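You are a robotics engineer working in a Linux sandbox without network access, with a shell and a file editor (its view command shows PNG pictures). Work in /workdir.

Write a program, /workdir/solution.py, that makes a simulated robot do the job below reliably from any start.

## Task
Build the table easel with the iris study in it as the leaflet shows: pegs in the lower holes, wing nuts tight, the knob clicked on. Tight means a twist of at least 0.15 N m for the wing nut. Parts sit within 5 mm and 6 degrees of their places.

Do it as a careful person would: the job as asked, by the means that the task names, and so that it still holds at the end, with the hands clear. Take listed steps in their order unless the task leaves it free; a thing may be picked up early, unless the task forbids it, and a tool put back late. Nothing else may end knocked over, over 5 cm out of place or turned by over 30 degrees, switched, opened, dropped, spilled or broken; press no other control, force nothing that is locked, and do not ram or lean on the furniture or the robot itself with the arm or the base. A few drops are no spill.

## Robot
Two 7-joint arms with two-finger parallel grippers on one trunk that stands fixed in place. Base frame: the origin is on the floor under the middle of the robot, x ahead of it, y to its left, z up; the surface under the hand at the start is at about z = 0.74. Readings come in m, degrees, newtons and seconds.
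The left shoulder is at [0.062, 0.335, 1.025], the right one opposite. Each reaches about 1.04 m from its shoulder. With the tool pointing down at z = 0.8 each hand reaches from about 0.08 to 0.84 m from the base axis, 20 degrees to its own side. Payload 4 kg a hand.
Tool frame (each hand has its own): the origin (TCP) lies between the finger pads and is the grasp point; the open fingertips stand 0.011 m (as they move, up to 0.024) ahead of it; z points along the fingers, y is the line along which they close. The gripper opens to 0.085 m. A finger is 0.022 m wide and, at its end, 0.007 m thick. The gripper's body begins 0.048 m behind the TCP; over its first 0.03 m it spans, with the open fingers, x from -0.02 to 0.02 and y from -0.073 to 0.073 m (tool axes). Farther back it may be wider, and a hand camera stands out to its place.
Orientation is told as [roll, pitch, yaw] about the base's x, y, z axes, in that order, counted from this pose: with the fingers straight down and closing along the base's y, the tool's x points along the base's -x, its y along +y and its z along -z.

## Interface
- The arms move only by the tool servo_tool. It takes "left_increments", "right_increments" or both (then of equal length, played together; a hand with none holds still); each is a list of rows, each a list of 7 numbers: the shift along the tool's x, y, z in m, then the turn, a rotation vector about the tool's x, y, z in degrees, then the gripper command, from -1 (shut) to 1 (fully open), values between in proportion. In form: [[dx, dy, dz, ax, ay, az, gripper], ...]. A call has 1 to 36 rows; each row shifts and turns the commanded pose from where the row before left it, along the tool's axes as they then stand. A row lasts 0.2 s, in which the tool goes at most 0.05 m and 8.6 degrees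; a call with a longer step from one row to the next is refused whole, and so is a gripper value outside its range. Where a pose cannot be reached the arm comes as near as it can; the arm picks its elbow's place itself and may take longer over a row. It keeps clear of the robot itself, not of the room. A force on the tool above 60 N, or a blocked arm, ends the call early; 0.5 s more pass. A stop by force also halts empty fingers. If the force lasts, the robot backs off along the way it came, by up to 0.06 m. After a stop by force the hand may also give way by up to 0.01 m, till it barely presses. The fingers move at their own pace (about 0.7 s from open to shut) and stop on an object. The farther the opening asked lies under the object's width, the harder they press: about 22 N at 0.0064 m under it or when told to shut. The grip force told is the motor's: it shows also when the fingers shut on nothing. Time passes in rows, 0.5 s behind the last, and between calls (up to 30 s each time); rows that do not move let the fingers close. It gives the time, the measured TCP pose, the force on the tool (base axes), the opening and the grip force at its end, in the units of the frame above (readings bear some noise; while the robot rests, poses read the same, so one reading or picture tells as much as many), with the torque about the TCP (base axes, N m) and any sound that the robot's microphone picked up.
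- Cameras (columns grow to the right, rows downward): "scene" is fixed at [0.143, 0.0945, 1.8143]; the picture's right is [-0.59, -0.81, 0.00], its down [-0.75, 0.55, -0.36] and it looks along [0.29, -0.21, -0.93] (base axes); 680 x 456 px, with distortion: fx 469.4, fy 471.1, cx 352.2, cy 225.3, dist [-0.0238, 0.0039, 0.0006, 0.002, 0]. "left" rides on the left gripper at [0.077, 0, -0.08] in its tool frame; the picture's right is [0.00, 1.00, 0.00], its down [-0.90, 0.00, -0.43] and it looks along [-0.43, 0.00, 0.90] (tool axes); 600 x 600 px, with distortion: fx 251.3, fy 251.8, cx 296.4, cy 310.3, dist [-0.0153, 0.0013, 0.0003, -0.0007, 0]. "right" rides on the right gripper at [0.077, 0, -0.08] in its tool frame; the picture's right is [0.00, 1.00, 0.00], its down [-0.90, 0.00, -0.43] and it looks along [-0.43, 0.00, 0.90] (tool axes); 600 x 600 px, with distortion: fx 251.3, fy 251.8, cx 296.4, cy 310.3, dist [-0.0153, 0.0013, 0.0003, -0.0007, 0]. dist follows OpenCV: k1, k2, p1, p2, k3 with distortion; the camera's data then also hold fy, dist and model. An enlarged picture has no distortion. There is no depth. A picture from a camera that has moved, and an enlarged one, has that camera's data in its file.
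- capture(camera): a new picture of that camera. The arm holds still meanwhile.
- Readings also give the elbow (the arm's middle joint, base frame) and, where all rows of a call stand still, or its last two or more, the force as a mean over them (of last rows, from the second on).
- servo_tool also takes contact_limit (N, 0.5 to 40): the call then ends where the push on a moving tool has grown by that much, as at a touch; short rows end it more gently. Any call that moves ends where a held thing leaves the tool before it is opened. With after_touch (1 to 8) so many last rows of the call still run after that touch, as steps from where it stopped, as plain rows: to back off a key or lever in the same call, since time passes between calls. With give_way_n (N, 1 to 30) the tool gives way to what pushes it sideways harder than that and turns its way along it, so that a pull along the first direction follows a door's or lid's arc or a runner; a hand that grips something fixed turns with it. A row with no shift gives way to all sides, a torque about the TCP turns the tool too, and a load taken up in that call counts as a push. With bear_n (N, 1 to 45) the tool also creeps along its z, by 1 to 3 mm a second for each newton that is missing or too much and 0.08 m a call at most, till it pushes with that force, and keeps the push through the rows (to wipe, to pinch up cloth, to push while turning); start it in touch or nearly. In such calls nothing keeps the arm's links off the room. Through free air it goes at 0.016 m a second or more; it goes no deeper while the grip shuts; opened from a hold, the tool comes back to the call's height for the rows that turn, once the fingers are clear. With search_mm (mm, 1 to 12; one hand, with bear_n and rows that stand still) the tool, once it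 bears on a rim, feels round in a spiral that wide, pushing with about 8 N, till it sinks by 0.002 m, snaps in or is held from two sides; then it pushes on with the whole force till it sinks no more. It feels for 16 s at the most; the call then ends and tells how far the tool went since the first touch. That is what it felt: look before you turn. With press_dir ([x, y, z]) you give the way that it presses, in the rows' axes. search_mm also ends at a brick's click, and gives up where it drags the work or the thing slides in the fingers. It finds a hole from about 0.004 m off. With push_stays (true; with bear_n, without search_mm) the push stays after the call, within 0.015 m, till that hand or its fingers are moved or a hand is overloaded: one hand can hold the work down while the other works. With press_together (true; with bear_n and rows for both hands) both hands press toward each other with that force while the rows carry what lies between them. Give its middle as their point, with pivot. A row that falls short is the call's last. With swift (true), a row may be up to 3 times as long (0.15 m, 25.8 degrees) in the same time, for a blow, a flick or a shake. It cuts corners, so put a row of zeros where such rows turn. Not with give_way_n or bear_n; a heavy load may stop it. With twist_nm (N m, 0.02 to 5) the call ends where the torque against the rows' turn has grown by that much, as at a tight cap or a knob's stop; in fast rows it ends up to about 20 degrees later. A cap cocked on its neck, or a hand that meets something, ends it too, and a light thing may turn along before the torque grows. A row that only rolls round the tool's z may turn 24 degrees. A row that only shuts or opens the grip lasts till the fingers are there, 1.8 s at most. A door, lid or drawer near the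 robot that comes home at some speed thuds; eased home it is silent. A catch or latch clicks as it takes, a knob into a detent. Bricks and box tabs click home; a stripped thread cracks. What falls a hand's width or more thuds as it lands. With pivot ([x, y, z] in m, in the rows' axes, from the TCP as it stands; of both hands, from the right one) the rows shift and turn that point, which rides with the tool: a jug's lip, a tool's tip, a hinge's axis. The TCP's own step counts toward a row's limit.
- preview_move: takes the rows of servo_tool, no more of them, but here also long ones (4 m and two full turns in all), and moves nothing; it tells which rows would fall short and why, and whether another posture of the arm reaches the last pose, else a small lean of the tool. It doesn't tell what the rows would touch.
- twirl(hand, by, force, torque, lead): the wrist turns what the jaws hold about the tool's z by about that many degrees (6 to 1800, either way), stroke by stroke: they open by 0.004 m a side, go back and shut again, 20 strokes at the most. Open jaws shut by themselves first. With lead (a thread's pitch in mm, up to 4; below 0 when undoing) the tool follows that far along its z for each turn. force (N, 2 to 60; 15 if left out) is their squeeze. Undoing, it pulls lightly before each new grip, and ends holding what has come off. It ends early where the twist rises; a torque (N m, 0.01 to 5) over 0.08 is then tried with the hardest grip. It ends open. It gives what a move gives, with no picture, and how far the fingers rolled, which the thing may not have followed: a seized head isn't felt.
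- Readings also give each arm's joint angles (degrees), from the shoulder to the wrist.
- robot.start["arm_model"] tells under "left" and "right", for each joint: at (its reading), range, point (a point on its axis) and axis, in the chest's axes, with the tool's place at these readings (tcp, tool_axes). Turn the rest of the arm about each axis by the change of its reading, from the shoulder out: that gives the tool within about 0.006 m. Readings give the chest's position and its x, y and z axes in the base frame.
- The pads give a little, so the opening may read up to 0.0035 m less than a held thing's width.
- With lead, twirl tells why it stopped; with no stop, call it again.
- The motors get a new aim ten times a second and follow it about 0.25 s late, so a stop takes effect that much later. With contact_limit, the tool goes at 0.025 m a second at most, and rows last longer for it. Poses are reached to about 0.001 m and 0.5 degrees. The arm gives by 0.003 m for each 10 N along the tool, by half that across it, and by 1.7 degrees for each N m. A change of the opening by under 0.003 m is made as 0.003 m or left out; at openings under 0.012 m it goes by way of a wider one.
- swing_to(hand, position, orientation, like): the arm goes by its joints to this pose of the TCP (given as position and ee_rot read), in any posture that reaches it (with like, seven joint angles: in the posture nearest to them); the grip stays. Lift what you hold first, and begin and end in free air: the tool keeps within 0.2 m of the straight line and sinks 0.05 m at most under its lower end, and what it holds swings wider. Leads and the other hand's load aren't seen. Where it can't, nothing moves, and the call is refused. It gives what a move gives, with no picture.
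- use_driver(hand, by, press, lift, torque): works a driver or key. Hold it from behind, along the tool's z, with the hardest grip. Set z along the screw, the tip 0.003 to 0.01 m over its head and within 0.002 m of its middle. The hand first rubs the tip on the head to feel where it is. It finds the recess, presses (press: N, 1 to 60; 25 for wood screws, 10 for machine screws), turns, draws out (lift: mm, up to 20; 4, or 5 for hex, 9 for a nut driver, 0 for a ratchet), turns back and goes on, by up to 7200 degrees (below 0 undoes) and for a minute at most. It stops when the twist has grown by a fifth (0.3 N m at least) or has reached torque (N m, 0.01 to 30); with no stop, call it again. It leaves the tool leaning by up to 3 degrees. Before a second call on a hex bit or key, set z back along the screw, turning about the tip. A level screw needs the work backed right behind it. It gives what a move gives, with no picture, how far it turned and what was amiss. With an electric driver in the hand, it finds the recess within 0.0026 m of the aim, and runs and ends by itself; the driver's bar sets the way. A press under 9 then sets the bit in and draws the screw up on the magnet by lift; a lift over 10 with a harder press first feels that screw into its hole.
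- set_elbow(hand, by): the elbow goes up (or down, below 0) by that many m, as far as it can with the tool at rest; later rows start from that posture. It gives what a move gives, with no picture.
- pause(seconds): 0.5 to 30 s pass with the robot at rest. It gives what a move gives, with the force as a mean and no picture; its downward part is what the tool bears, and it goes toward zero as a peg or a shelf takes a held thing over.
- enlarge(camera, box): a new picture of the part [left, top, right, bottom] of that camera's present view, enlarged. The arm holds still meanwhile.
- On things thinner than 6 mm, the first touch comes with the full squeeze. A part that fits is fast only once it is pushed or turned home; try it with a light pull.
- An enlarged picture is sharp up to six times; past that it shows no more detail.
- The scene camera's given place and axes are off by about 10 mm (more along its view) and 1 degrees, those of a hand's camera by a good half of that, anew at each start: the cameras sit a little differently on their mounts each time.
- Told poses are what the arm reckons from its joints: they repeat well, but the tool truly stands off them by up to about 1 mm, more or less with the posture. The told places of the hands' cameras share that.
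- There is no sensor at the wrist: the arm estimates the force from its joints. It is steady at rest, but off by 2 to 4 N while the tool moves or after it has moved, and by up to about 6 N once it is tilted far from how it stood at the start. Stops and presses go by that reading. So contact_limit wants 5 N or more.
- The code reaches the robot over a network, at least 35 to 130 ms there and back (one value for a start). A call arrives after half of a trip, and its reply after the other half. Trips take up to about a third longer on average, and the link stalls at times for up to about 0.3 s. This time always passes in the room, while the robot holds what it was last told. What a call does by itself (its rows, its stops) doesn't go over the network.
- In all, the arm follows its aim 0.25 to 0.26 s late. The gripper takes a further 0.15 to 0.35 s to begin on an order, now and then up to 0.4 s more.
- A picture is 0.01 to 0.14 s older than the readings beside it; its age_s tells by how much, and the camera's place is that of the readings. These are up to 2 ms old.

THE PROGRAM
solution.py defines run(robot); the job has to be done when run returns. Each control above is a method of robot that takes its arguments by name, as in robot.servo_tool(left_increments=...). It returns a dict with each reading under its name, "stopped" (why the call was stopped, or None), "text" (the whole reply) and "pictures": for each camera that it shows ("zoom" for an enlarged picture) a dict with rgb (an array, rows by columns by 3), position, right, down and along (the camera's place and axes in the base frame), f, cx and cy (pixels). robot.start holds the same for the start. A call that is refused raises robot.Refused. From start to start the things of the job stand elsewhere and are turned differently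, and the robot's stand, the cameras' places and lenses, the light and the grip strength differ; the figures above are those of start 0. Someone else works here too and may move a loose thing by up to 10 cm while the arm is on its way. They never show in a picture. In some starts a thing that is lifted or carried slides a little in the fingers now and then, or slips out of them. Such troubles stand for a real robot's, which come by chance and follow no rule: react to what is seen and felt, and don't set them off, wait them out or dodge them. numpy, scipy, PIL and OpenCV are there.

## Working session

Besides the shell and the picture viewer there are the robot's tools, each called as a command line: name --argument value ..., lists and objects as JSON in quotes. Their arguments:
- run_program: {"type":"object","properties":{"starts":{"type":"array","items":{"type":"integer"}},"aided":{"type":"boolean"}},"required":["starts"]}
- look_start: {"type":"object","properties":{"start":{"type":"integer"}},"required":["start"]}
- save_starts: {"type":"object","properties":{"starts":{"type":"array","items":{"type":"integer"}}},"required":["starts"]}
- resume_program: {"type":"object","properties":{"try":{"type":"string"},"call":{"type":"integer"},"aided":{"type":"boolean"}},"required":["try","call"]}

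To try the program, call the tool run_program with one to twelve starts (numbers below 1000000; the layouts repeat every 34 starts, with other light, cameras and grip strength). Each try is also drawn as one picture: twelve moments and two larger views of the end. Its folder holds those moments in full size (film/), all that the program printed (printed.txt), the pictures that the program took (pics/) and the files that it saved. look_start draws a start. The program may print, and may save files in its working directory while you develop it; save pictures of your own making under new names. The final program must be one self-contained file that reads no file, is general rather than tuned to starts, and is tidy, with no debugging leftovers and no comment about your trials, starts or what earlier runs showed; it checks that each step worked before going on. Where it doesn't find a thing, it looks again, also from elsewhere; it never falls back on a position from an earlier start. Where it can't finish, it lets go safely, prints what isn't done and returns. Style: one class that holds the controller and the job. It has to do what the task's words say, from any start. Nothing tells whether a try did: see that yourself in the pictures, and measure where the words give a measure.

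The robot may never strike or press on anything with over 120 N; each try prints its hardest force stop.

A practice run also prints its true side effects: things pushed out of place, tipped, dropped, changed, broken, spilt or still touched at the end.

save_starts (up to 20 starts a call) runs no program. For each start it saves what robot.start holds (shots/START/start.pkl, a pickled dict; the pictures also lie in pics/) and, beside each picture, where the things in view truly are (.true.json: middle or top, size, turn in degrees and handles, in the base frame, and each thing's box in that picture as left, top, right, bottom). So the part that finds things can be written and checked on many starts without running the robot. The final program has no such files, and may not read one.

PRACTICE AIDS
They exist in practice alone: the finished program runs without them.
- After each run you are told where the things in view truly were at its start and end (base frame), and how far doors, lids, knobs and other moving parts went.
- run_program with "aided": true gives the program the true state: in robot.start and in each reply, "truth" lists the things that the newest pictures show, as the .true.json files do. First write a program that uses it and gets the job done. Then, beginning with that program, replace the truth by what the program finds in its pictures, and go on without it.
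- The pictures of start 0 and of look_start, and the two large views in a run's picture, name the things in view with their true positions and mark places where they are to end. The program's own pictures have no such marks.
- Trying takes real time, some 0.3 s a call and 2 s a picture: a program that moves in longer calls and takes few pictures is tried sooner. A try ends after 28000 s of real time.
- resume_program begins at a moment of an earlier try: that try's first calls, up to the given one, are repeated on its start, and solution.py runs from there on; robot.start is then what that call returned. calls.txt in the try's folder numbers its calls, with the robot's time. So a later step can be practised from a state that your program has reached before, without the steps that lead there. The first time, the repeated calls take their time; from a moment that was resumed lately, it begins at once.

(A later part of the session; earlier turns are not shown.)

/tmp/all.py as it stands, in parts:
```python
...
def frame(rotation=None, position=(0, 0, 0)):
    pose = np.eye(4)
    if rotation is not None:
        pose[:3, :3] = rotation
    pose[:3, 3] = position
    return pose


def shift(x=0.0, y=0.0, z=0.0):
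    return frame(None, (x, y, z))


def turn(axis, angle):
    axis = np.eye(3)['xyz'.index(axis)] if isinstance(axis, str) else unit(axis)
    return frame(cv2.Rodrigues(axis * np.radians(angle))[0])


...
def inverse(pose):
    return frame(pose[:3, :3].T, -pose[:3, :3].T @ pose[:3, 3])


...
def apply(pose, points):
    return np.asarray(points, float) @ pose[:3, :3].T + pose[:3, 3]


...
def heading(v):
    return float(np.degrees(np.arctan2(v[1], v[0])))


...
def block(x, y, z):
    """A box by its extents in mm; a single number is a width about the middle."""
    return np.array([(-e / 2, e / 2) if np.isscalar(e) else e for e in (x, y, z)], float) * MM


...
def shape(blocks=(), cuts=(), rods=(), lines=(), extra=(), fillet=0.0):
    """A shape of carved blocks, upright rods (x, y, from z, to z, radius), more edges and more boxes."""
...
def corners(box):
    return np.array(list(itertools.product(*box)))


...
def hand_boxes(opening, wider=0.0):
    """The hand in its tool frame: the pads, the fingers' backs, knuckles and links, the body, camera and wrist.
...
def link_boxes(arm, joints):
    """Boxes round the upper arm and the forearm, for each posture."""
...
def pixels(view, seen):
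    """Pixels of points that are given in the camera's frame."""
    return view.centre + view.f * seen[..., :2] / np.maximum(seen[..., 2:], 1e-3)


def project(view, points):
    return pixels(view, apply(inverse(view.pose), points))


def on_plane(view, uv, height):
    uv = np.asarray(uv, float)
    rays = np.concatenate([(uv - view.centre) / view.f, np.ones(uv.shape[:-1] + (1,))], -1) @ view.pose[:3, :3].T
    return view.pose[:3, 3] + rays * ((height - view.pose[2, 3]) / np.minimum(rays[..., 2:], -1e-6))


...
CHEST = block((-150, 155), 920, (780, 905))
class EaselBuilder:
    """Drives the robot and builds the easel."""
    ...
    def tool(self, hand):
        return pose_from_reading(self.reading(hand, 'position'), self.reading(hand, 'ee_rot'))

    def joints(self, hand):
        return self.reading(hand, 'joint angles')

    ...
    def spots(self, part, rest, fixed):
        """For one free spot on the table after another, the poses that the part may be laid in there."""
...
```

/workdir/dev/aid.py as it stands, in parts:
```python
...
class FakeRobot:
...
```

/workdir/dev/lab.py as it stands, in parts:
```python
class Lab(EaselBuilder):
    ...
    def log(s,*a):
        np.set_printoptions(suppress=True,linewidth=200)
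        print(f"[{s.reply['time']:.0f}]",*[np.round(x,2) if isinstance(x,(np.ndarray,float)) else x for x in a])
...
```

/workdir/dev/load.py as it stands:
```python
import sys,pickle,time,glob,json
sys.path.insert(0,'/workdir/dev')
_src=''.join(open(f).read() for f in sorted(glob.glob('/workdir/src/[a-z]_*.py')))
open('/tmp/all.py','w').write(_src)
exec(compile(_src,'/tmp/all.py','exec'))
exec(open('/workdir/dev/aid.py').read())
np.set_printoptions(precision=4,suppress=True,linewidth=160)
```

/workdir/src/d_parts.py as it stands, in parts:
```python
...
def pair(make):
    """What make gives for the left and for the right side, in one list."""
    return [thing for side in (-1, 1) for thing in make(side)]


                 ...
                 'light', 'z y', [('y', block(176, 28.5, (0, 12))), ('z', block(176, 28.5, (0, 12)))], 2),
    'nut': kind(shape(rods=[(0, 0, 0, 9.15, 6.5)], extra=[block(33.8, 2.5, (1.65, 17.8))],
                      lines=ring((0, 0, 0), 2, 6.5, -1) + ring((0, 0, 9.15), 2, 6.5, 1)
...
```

View /tmp/m.png

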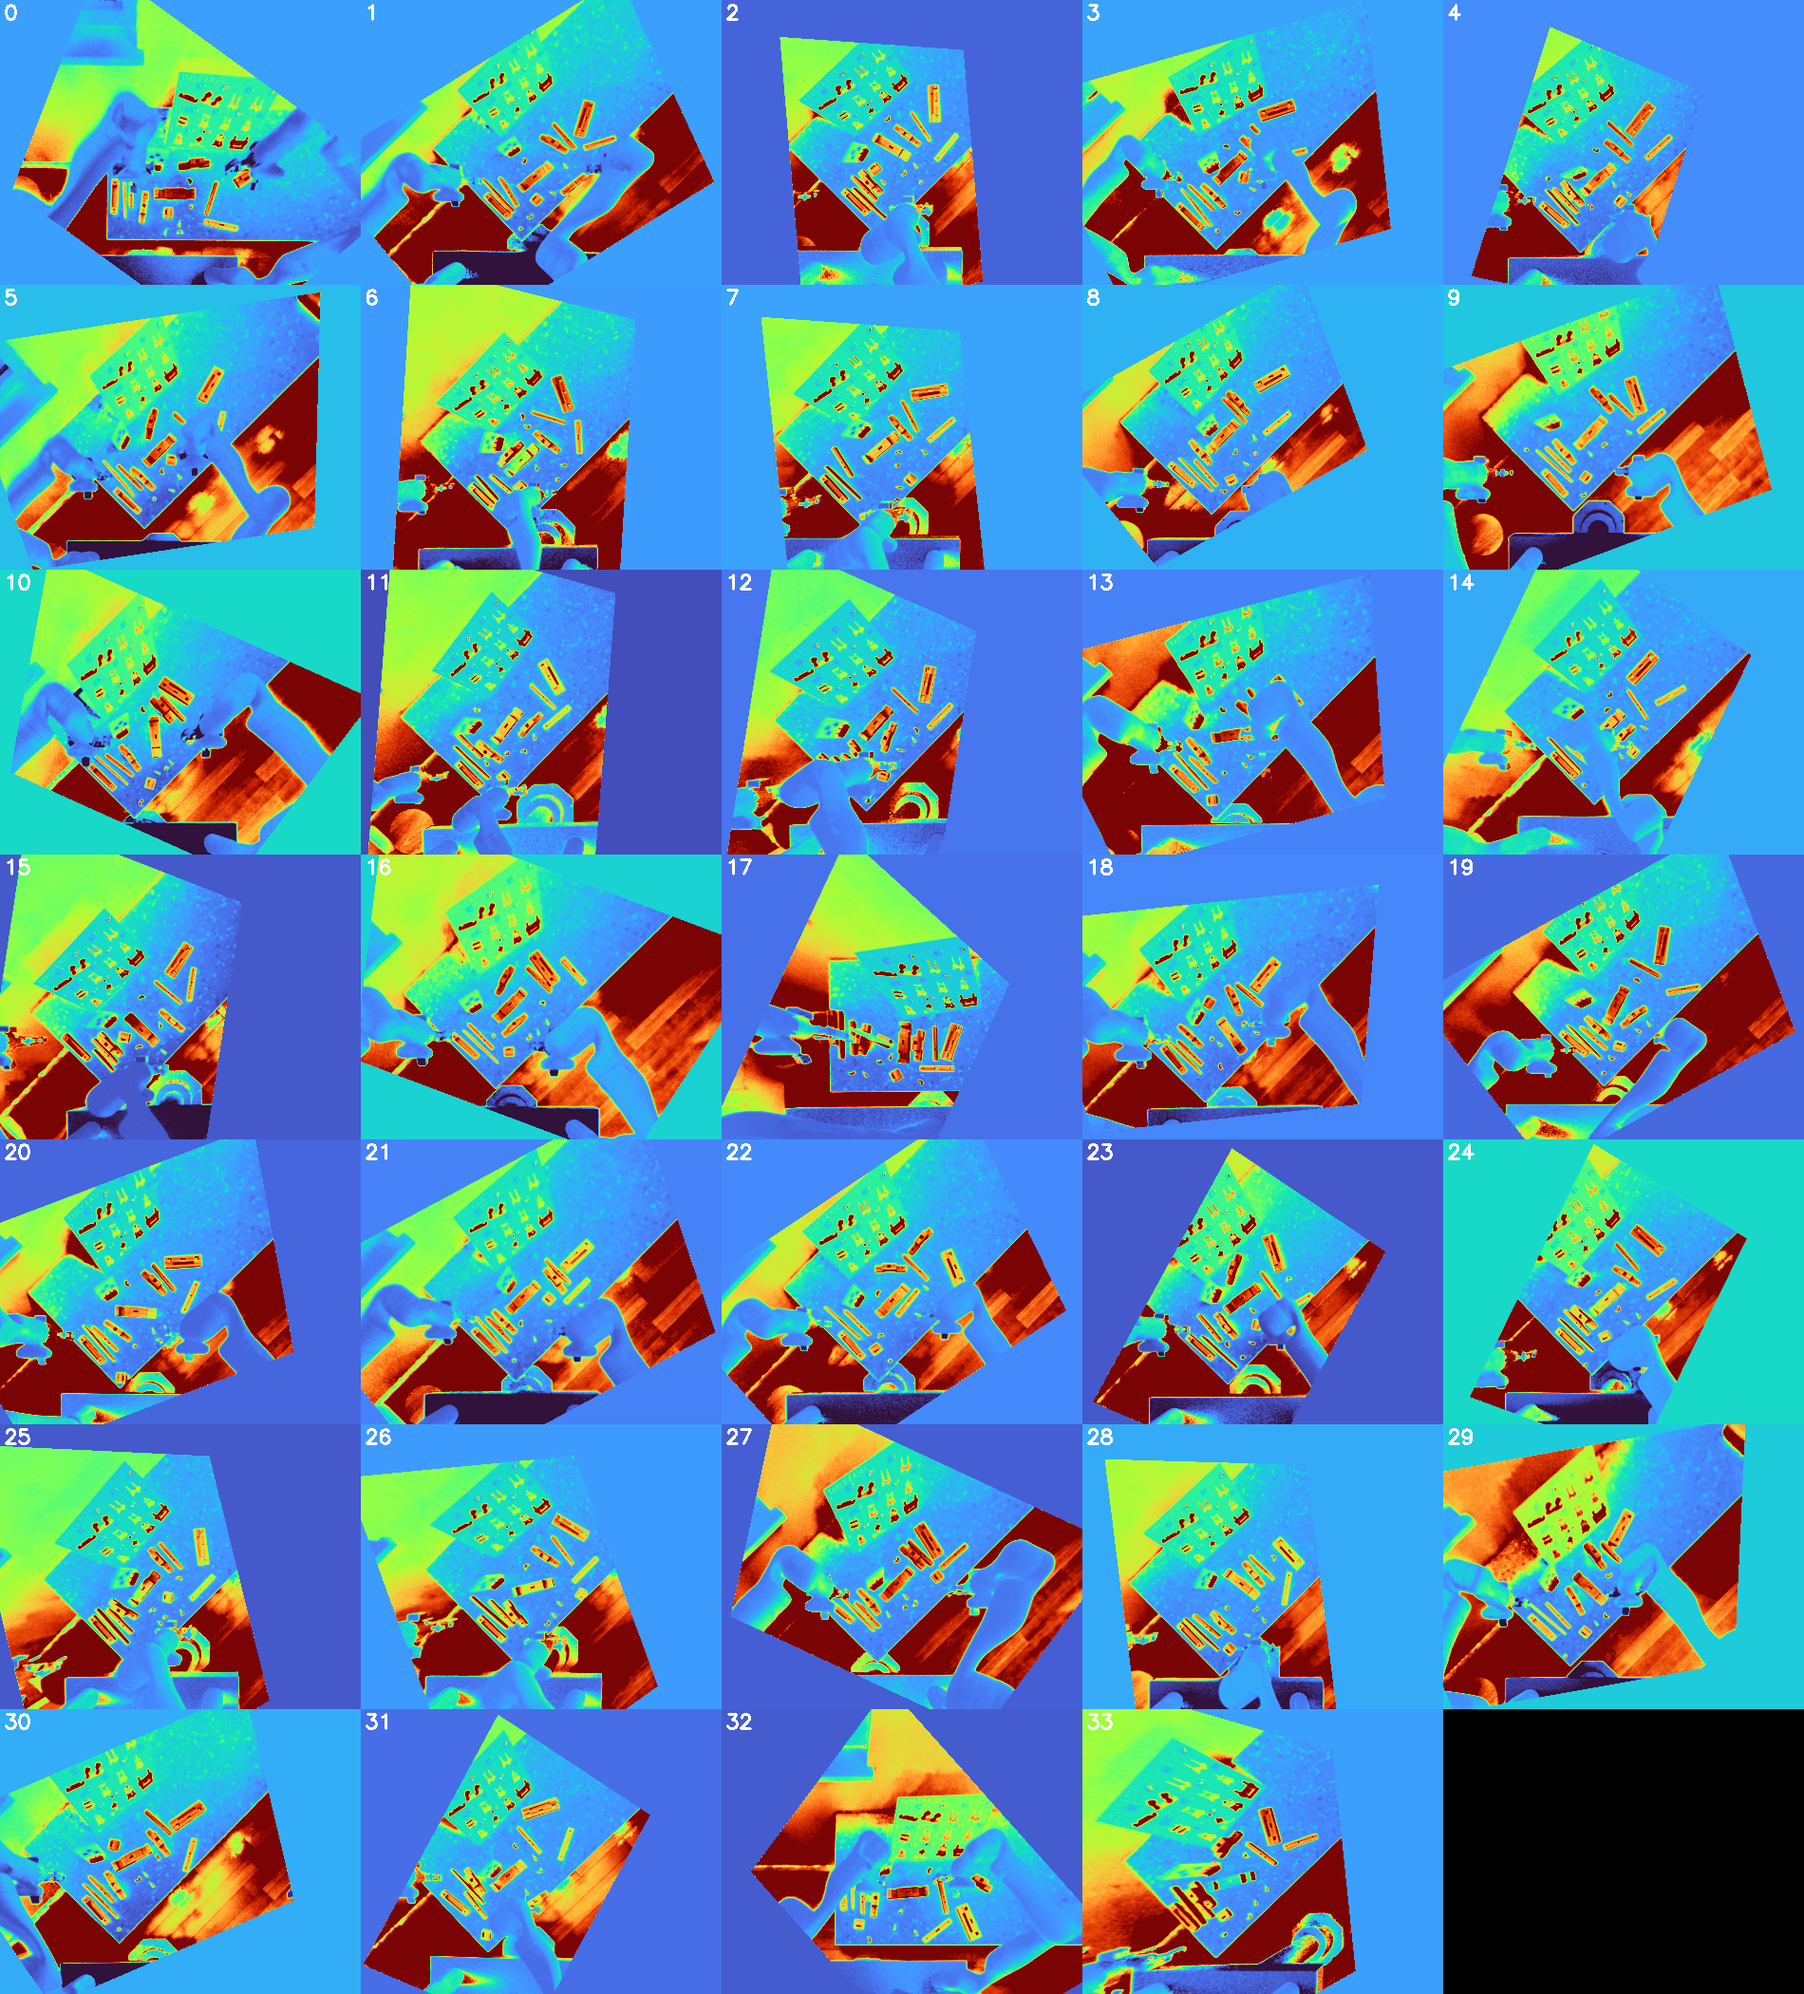

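```bash
cd /workdir && python3 - <<'EOF'
import cv2
for n in (6,11,14):
    im=cv2.imread(f'/workdir/shots/{n}/pics/000_scene.png'); cv2.imwrite(f'/tmp/l{n}.png',cv2.resize(im[:330,330:680],None,fx=2,fy=2,interpolation=cv2.INTER_CUBIC))
import numpy as np
cv2.imwrite('/tmp/m.png',np.hstack([cv2.imread(f'/tmp/l{n}.png') for n in (6,11,14)]))
EOF
```

```text
(no output)
```

View /tmp/m.png

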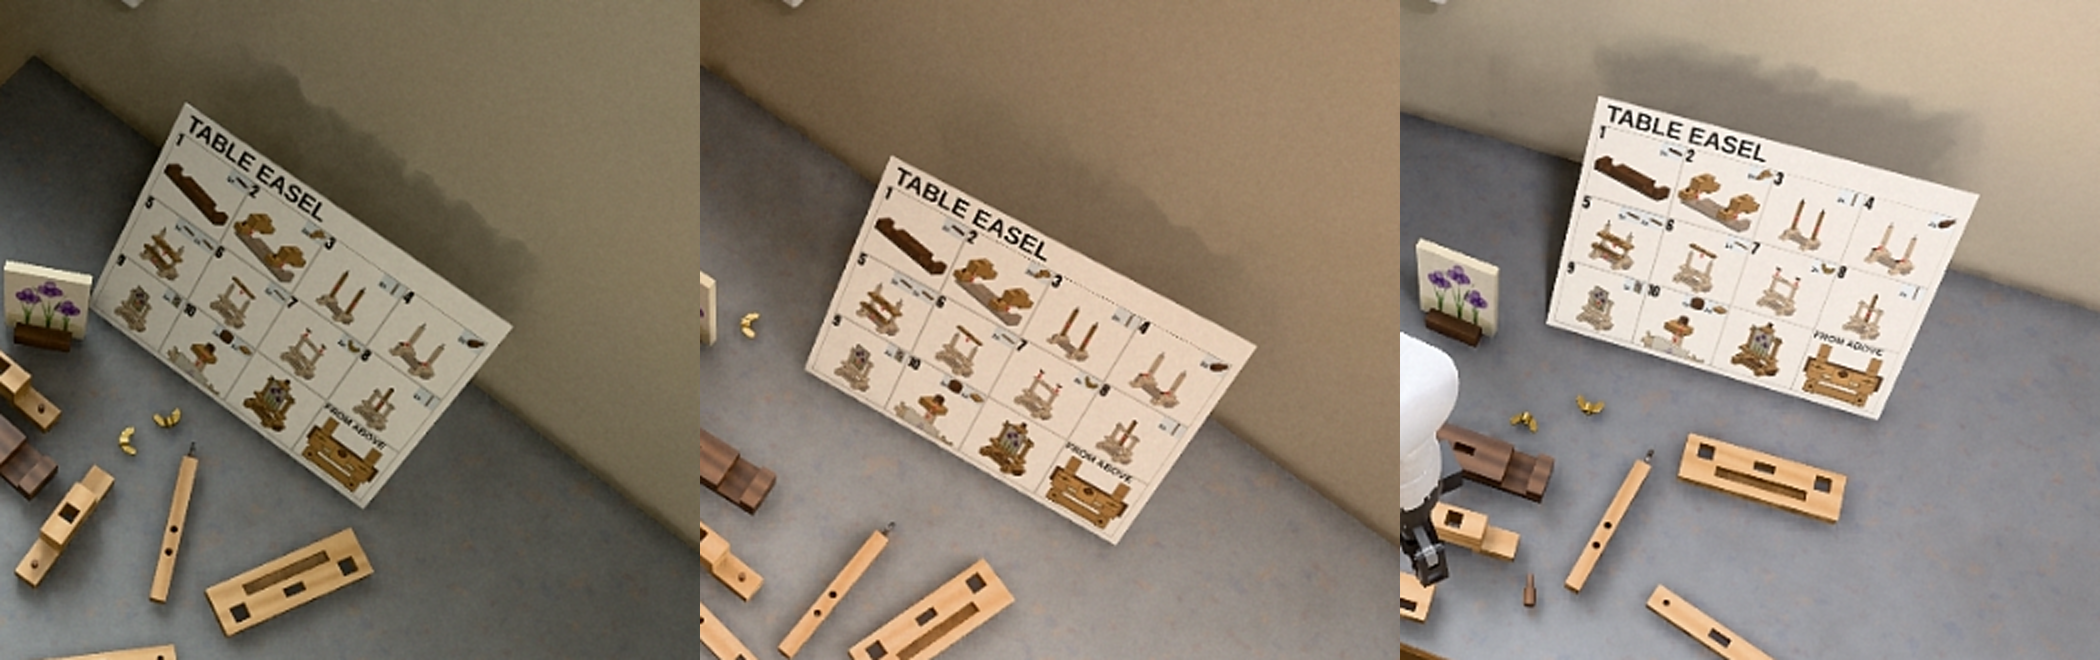

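```bash
cd /workdir && cat > /tmp/d.py <<'EOF'
exec(open('/workdir/dev/load.py').read())
from scipy.optimize import least_squares
C={6:[(92,293),(362,507),(513,327),(186,102)],11:[(805-700,370),(1116-700,545),(1257-700,346),(891-700,155)],14:[(1547-1400,323),(1878-1400,420),(1980-1400,195),(1598-1400,96)]}
for n,c in C.items():
    s=EaselBuilder(FakeRobot(n)); v=s.scene; p=s.robot.start['pictures']['scene']
    uv=(np.array(c,float)+.5)/2-.5+(330,0)
    K=np.array([[p['f'],0,p['cx']],[0,p['fy'],p['cy']],[0,0,1]])
    uv=cv2.undistortPoints(uv[:,None],K,np.array(p['dist'],float))[:,0]*v.f+v.centre
    def f(x):
        T=shift(x[0],x[1],.74)@turn('z',x[2])@turn('x',-x[5])
        return (project(v,apply(T,[(-x[3]/2,0,0),(x[3]/2,0,0),(x[3]/2,0,x[4]),(-x[3]/2,0,x[4])]))-uv).ravel()
    r=least_squares(f,[.9,0,-45,.44,.3,25]); print(n,r.x,np.abs(r.fun).max())
EOF
python3 /tmp/d.py
```

```text
6 [  0.8744  -0.0253 -44.586    0.4272   0.2886  32.1852] 1.4795776845290902
11 [  0.9912  -0.0015 -36.8996   0.4192   0.3006  29.648 ] 0.7009882178620614
14 [  0.9953  -0.0976 -43.3242   0.4236   0.2994  31.3484] 1.3794102040785674
```

```bash
cd /workdir && cat > src/e_find.py <<'EOF'


# ---------------------------------------------------------------- finding things in a picture

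TONES = {'light': 0.3, 'dark': -0.15, 'brass': 0.0, 'paper': 0.8}
BOARD = shape([block(420, (0, 3), (0, 297))])
BOARD_LEAN = turn('x', -30)


def tone_map(view, tone):
    """How much each pixel looks like this stuff rather than the grey table: its warmth and a share of its brightness."""
    image = cv2.GaussianBlur(view.image.astype(np.float32), (0, 0), 0.8) + 8
    return np.log(image[..., 0] / image[..., 2]) + TONES[tone] * np.log(image.mean(2))


def silhouette(view, things):
    """The pixels that the things, each (boxes, pose, slack), cover."""
    mask = np.zeros(view.size[::-1], np.uint8)
    for boxes, pose, slack in things:
        for box in boxes:
            seen = apply(inverse(view.pose) @ pose, corners(np.linspace(box[:, 0] + slack, box[:, 1] - slack, 4, axis=1)))
            uv = np.clip(pixels(view, seen[seen[:, 2] > 0.01]), -1e4, 1e4)
            if len(uv) > 2:
                cv2.fillConvexPoly(mask, cv2.convexHull(uv.round().astype(np.int32)), 1)
    return mask > 0


def look_up(view, image, seen):
    """The image's values at points that are given in the camera's frame; NaN outside of it."""
    uv = np.clip(pixels(view, seen) + 1.5, 0, view.size + 1).astype(np.int32)
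    return np.pad(image.astype(np.float32), 1, constant_values=np.nan)[uv[..., 1], uv[..., 0]]


def probes(points, sides):
    """Triples of points, one on a thing and two beside it, in an order that goes round its sides; each side weighs alike."""
    sides = np.array(sides)
    counts = np.bincount(sides)[sides]
    rank = np.array([(sides[:i] == side).sum() for i, side in enumerate(sides)])
    order = np.lexsort((sides, (rank * 0.618 + 0.5) % 1 * 0 + np.abs((rank + 0.5) / counts - 0.5).round(2) * 0 + rank))
    return Record(points=np.array(points)[order], weights=1 / counts[order] / len(set(sides)))


def outline_of(sort, rest):
    """The probes round a part that lies in this way."""
    boxes = np.sort([apply(rest, box.T).T for box in sort.form.hull], 2)
    boxes = boxes[np.ptp(boxes[:, :2], axis=2).min(1) > 0.0061]
    points, sides = [], []
    for (side, (axis, end)), box in itertools.product(enumerate(itertools.product((0, 1), (0, 1))), boxes):
        count = int(np.ptp(box[1 - axis]) / 0.022) + 2
        for share in 0.2 + 0.6 * ((0.5 + np.arange(count) * 0.618) % 1) * (1 + 0.3 * (count > 3)) - 0.09 * (count > 3):
            rim, out = np.zeros(2), np.eye(2)[axis] * (2 * end - 1)
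            rim[axis], rim[1 - axis] = box[axis, end], box[1 - axis, 0] + share * np.ptp(box[1 - axis])
            inner, outer = rim - 0.0025 * out, rim + 0.0035 * out
            under, beside = (boxes[((p > boxes[:, :2, 0] - 0.001) & (p < boxes[:, :2, 1] + 0.001)).all(1)]
                             for p in (inner, outer))
            if not len(beside):
                top = under[:, 2, 1].max()
                points.append([(*inner, top - 0.001), (*outer, top), (*outer, under[:, 2, 0].min())])
                sides.append(side)
    return probes(points, sides)


def board_outline():
    """The probes round the leaflet."""
    points, sides = [], []
    for side, out in enumerate(np.array([(0, 0, -1), (-1, 0, 0), (1, 0, 0), (0, 0, 1)])):
        for share in (np.arange(9) * 0.618 + 0.5) % 1 * 1.8 - 0.9:
            rim = BOARD.middle + (out + share * out[::-1]) * np.ptp(BOARD.bounds, axis=1) / 2
            points.append(apply(BOARD_LEAN, [rim - 0.012 * out, rim + 0.014 * out, rim + 0.014 * out]))
            sides.append(side)
    return probes(points, sides)


def contrasts(values):
    """How well each probe stands out, up to 1; NaN where it is out of sight."""
    return np.clip((values[..., 0] - np.fmin(values[..., 1], values[..., 2])) / 0.2, -0.5, 1)


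def stands_out(view, tones, outline, pose):
    """How well a thing's outline shows in the tones, and the share of it that is in sight."""
    found = contrasts(look_up(view, tones, apply(inverse(view.pose) @ pose, outline.points)))
    sight = outline.weights @ np.isfinite(found)
    return float(outline.weights @ np.nan_to_num(found) / max(sight, 1e-6)), float(sight)


def best_places(view, tones, outline, spots, yaws, count):
    """The poses, at the spots and headings, in which a thing's outline shows best in the tones, with their scores."""
    to_camera = inverse(view.pose)
    turns = np.array([turn('z', yaw) for yaw in yaws])
    offsets = np.einsum('ij,njk,pqk->npqi', to_camera[:3, :3], turns[:, :3, :3], outline.points).astype(np.float32)
    origins = apply(to_camera, spots).astype(np.float32)
    spot, yaw = np.divmod(np.arange(len(spots) * len(yaws)), len(yaws))
    scores = np.zeros(len(spot))
    for some, keep in ((slice(0, 4), 30000), (slice(4, 12), 3000), (slice(12, None), 3000)):
        for k in np.arange(len(outline.weights))[some]:
            found = contrasts(look_up(view, tones, origins[spot, None] + offsets[yaw, k]))
            scores += outline.weights[k] * np.nan_to_num(found)
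        best = np.argsort(-scores)[:keep]
        spot, yaw, scores = spot[best], yaw[best], scores[best]
    places = []
    while len(scores) and len(places) < count:
        near = np.linalg.norm(spots[spot] - spots[spot[0]], axis=1) < 0.015
        near &= np.abs((yaws[yaw] - yaws[yaw[0]] + 180) % 360 - 180) < 40
        good = near & (scores > scores[0] - 0.03)
        middle = yaws[yaw[0]] + np.mean((yaws[yaw[good]] - yaws[yaw[0]] + 180) % 360 - 180)
        places.append((shift(*spots[spot[good]].mean(0)) @ turn('z', middle), float(scores[0])))
        spot, yaw, scores = spot[~near], yaw[~near], scores[~near]
    return places


def plane_grid(middle, radius, pace):
    """A square of points round a point, at its height."""
    steps = np.arange(-int(radius / pace), int(radius / pace) + 1) * pace
    return middle + np.stack([*np.meshgrid(steps, steps, indexing='ij'), np.zeros((len(steps),) * 2)], -1)


def table_top(view, middle, pace=0.005):
    """The corners of the largest grey rectangle round a point of the table, against the warm floor and wall."""
    points = plane_grid(middle, 1.0, pace)
    tones = np.where(silhouette(view, view.blockers), np.nan, tone_map(view, 'brass'))
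    warmth = look_up(view, tones, apply(inverse(view.pose), points))
    grey = np.nanpercentile(warmth[np.linalg.norm(points - middle, axis=2) < 0.3], 30)
    opened = ndimage.grey_opening(np.nan_to_num(warmth - grey, nan=9), 15)
    votes = np.where(np.isnan(warmth), -0.02, np.clip((0.4 - opened) / 0.1, -1, 1)).astype(np.float32)
    half, best = len(points) // 2, (-np.inf,)
    for yaw in range(90):
        turned = cv2.warpAffine(votes, cv2.getRotationMatrix2D((half, half), -yaw, 1), votes.shape, borderValue=-1)
        limits = np.array([[half - 20, half + 20]] * 2)
        for axis in (0, 1) * 3:
            sums = np.cumsum(turned.take(range(*limits[1 - axis]), 1 - axis).sum(1 - axis))
            limits[axis] = sums[:half].argmin(), half + sums[half:].argmax()
        best = max(best, (np.diff(sums[limits[1]])[0], yaw, limits), key=lambda entry: entry[0])
    extents = np.vstack([(best[2] + 0.5 - half) * pace, [0, 0]])
    return apply(shift(*middle) @ turn('z', best[1]), corners(extents)[[0, 4, 6, 2]])
EOF
python3 - <<'EOF'
s=open('/workdir/src/e_find.py').read()
s=s.replace("order = np.lexsort((sides, (rank * 0.618 + 0.5) % 1 * 0 + np.abs((rank + 0.5) / counts - 0.5).round(2) * 0 + rank))","order = np.argsort(rank, kind='stable')")
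s=s.replace("for share in 0.2 + 0.6 * ((0.5 + np.arange(count) * 0.618) % 1) * (1 + 0.3 * (count > 3)) - 0.09 * (count > 3):","for share in 0.5 + ((0.25 + 0.618 * np.arange(count)) % 1 - 0.5) * (1 - 1 / count):")
open('/workdir/src/e_find.py','w').write(s)
s=open('/workdir/src/d_parts.py').read()
s=s.replace("extra=[block(33.8, 2.5, (1.65, 17.8))],","""
                      extra=pair(lambda s: [block(sorted((6.5 * s, 12.8 * s)), 2.5, (3, 12)),
                                            block(sorted((10.2 * s, 16.9 * s)), 2.5, (9, 17.8))]),""").replace("6.5)], \n","6.5)],\n")
open('/workdir/src/d_parts.py','w').write(s)
EOF
cat > /tmp/d.py <<'EOF'
exec(open('/workdir/dev/load.py').read())
ims=[]
for n in range(0,36):
    s=EaselBuilder(FakeRobot(n)); v=s.scene; t=time.time()
    for each in s.hands:
        v.blockers.append((hand_boxes(.085),s.tool(each),-.015))
        for link in link_boxes(each.arm, s.joints(each))[0]:
            v.blockers.append((np.stack([-link[4], link[4]], 1)[None], frame(link[:3].T, link[3]), -.015))
    v.blockers.append((CHEST[None],np.eye(4),-.015))
    c=on_plane(v,v.centre,.74)
    Q=table_top(v,c); t1=time.time()
    tones=np.where(silhouette(v,v.blockers),np.nan,tone_map(v,'paper'))
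    pl=best_places(v,tones,board_outline(),plane_grid(c,.6,.015).reshape(-1,3),np.arange(-180,0,3.),2)
    P=pl[0][0]
    im=v.image[:,:,::-1].copy(); im[silhouette(v,v.blockers)]//=2
    cv2.polylines(im,[project(v,Q).astype(np.int32)],True,(0,255,0),2)
    cv2.polylines(im,[project(v,apply(P@BOARD_LEAN,corners(BOARD.bounds)[[0,4,5,1]])).astype(np.int32)],True,(255,0,255),2)
    cv2.putText(im,str(n),(4,30),0,1,(255,255,255),2)
    print(n,np.linalg.norm(Q[1]-Q[0]).round(3),np.linalg.norm(Q[2]-Q[1]).round(3),round(heading(Q[1]-Q[0])),P[:2,3],round(heading(P[:3,0])),[round(x[1],2) for x in pl],round(t1-t,2),round(time.time()-t1,2))
    ims.append(cv2.resize(im,None,fx=.48,fy=.48,interpolation=cv2.INTER_AREA))
cv2.imwrite('/tmp/m.png',np.vstack([np.hstack(ims[i:i+6]) for i in range(0,36,6)]))
EOF
python3 /tmp/d.py
```

```text
0 1.495 1.235 89 [ 0.7319 -0.1936] -99 [0.4, 0.4] 0.08 0.28
1 0.875 1.27 39 [ 0.9147 -0.0783] -48 [0.78, 0.75] 0.08 0.24
2 1.06 0.97 45 [ 0.9262 -0.0479] -46 [0.86, 0.84] 0.07 0.24
3 1.625 1.165 83 [0.9011 0.0002] -60 [0.83, 0.82] 0.08 0.25
4 0.95 1.05 44 [0.8696 0.0418] -48 [0.86, 0.81] 0.07 0.24
5 1.61 1.18 81 [ 0.8963 -0.0002] -48 [0.94, 0.91] 0.08 0.23
6 1.095 1.245 5 [ 0.8763 -0.0366] -45 [0.99, 0.91] 0.07 0.23
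7 1.07 1.065 29 [ 0.9099 -0.0339] -42 [0.93, 0.85] 0.07 0.23
8 0.88 1.21 44 [0.9581 0.081 ] -44 [0.71, 0.7] 0.07 0.24
9 0.705 1.33 46 [1.0284 0.0241] -56 [0.69, 0.67] 0.07 0.24
10 1.13 1.035 64 [0.8382 0.1073] -45 [0.69, 0.65] 0.07 0.23
11 1.305 1.29 72 [0.996  0.0082] -36 [0.97, 0.96] 0.07 0.23
12 1.245 0.975 65 [0.9043 0.034 ] -48 [0.98, 0.95] 0.07 0.22
13 0.765 1.365 48 [ 0.9343 -0.0008] -54 [0.6, 0.6] 0.07 0.23
14 1.1 1.135 52 [ 0.9987 -0.0995] -39 [0.94, 0.92] 0.07 0.23
15 1.31 1.09 69 [0.823  0.1517] -42 [0.99, 0.94] 0.07 0.23
16 1.45 1.165 79 [0.9798 0.0133] -54 [0.93, 0.89] 0.07 0.24
17 1.3 0.945 1 [ 0.675  -0.3624] -81 [0.94, 0.93] 0.07 0.23
18 0.87 1.84 7 [0.8629 0.1288] -51 [0.82, 0.82] 0.07 0.25
19 0.725 1.335 46 [ 0.9973 -0.1153] -42 [0.67, 0.64] 0.07 0.24
20 1.21 1.705 0 [0.9401 0.0918] -48 [0.74, 0.72] 0.07 0.23
21 1.23 1.68 0 [ 0.9402 -0.0683] -53 [0.92, 0.87] 0.07 0.23
22 0.92 1.31 46 [ 0.911 -0.026] -48 [0.89, 0.78] 0.07 0.24
23 0.86 1.045 50 [0.9062 0.0085] -44 [0.69, 0.64] 0.06 0.23
24 0.85 1.065 45 [ 0.9376 -0.0193] -39 [0.67, 0.67] 0.06 0.24
25 1.475 0.885 89 [0.8927 0.0278] -42 [0.99, 0.97] 0.07 0.24
26 1.265 0.945 60 [ 0.9302 -0.0558] -48 [0.93, 0.84] 0.07 0.23
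27 0.79 1.145 47 [ 0.9317 -0.058 ] -60 [0.82, 0.82] 0.07 0.24
28 1.12 1.03 44 [0.8787 0.0422] -45 [0.96, 0.94] 0.07 0.25
29 0.765 1.34 45 [0.8947 0.0712] -48 [0.94, 0.93] 0.07 0.24
30 1.1 1.28 59 [0.9804 0.139 ] -51 [0.69, 0.58] 0.07 0.22
31 0.88 1.075 47 [0.9254 0.0394] -45 [0.8, 0.79] 0.06 0.24
32 0.785 0.85 2 [ 0.7197 -0.2863] -88 [0.37, 0.35] 0.06 0.23
33 1.14 1.565 0 [ 0.9426 -0.0161] -36 [0.9, 0.89] 0.07 0.23
34 1.235 0.94 9 [ 0.7105 -0.2505] -95 [0.55, 0.52] 0.06 0.24
35 0.96 1.02 46 [ 0.9284 -0.0602] -44 [0.8, 0.77] 0.06 0.22
```

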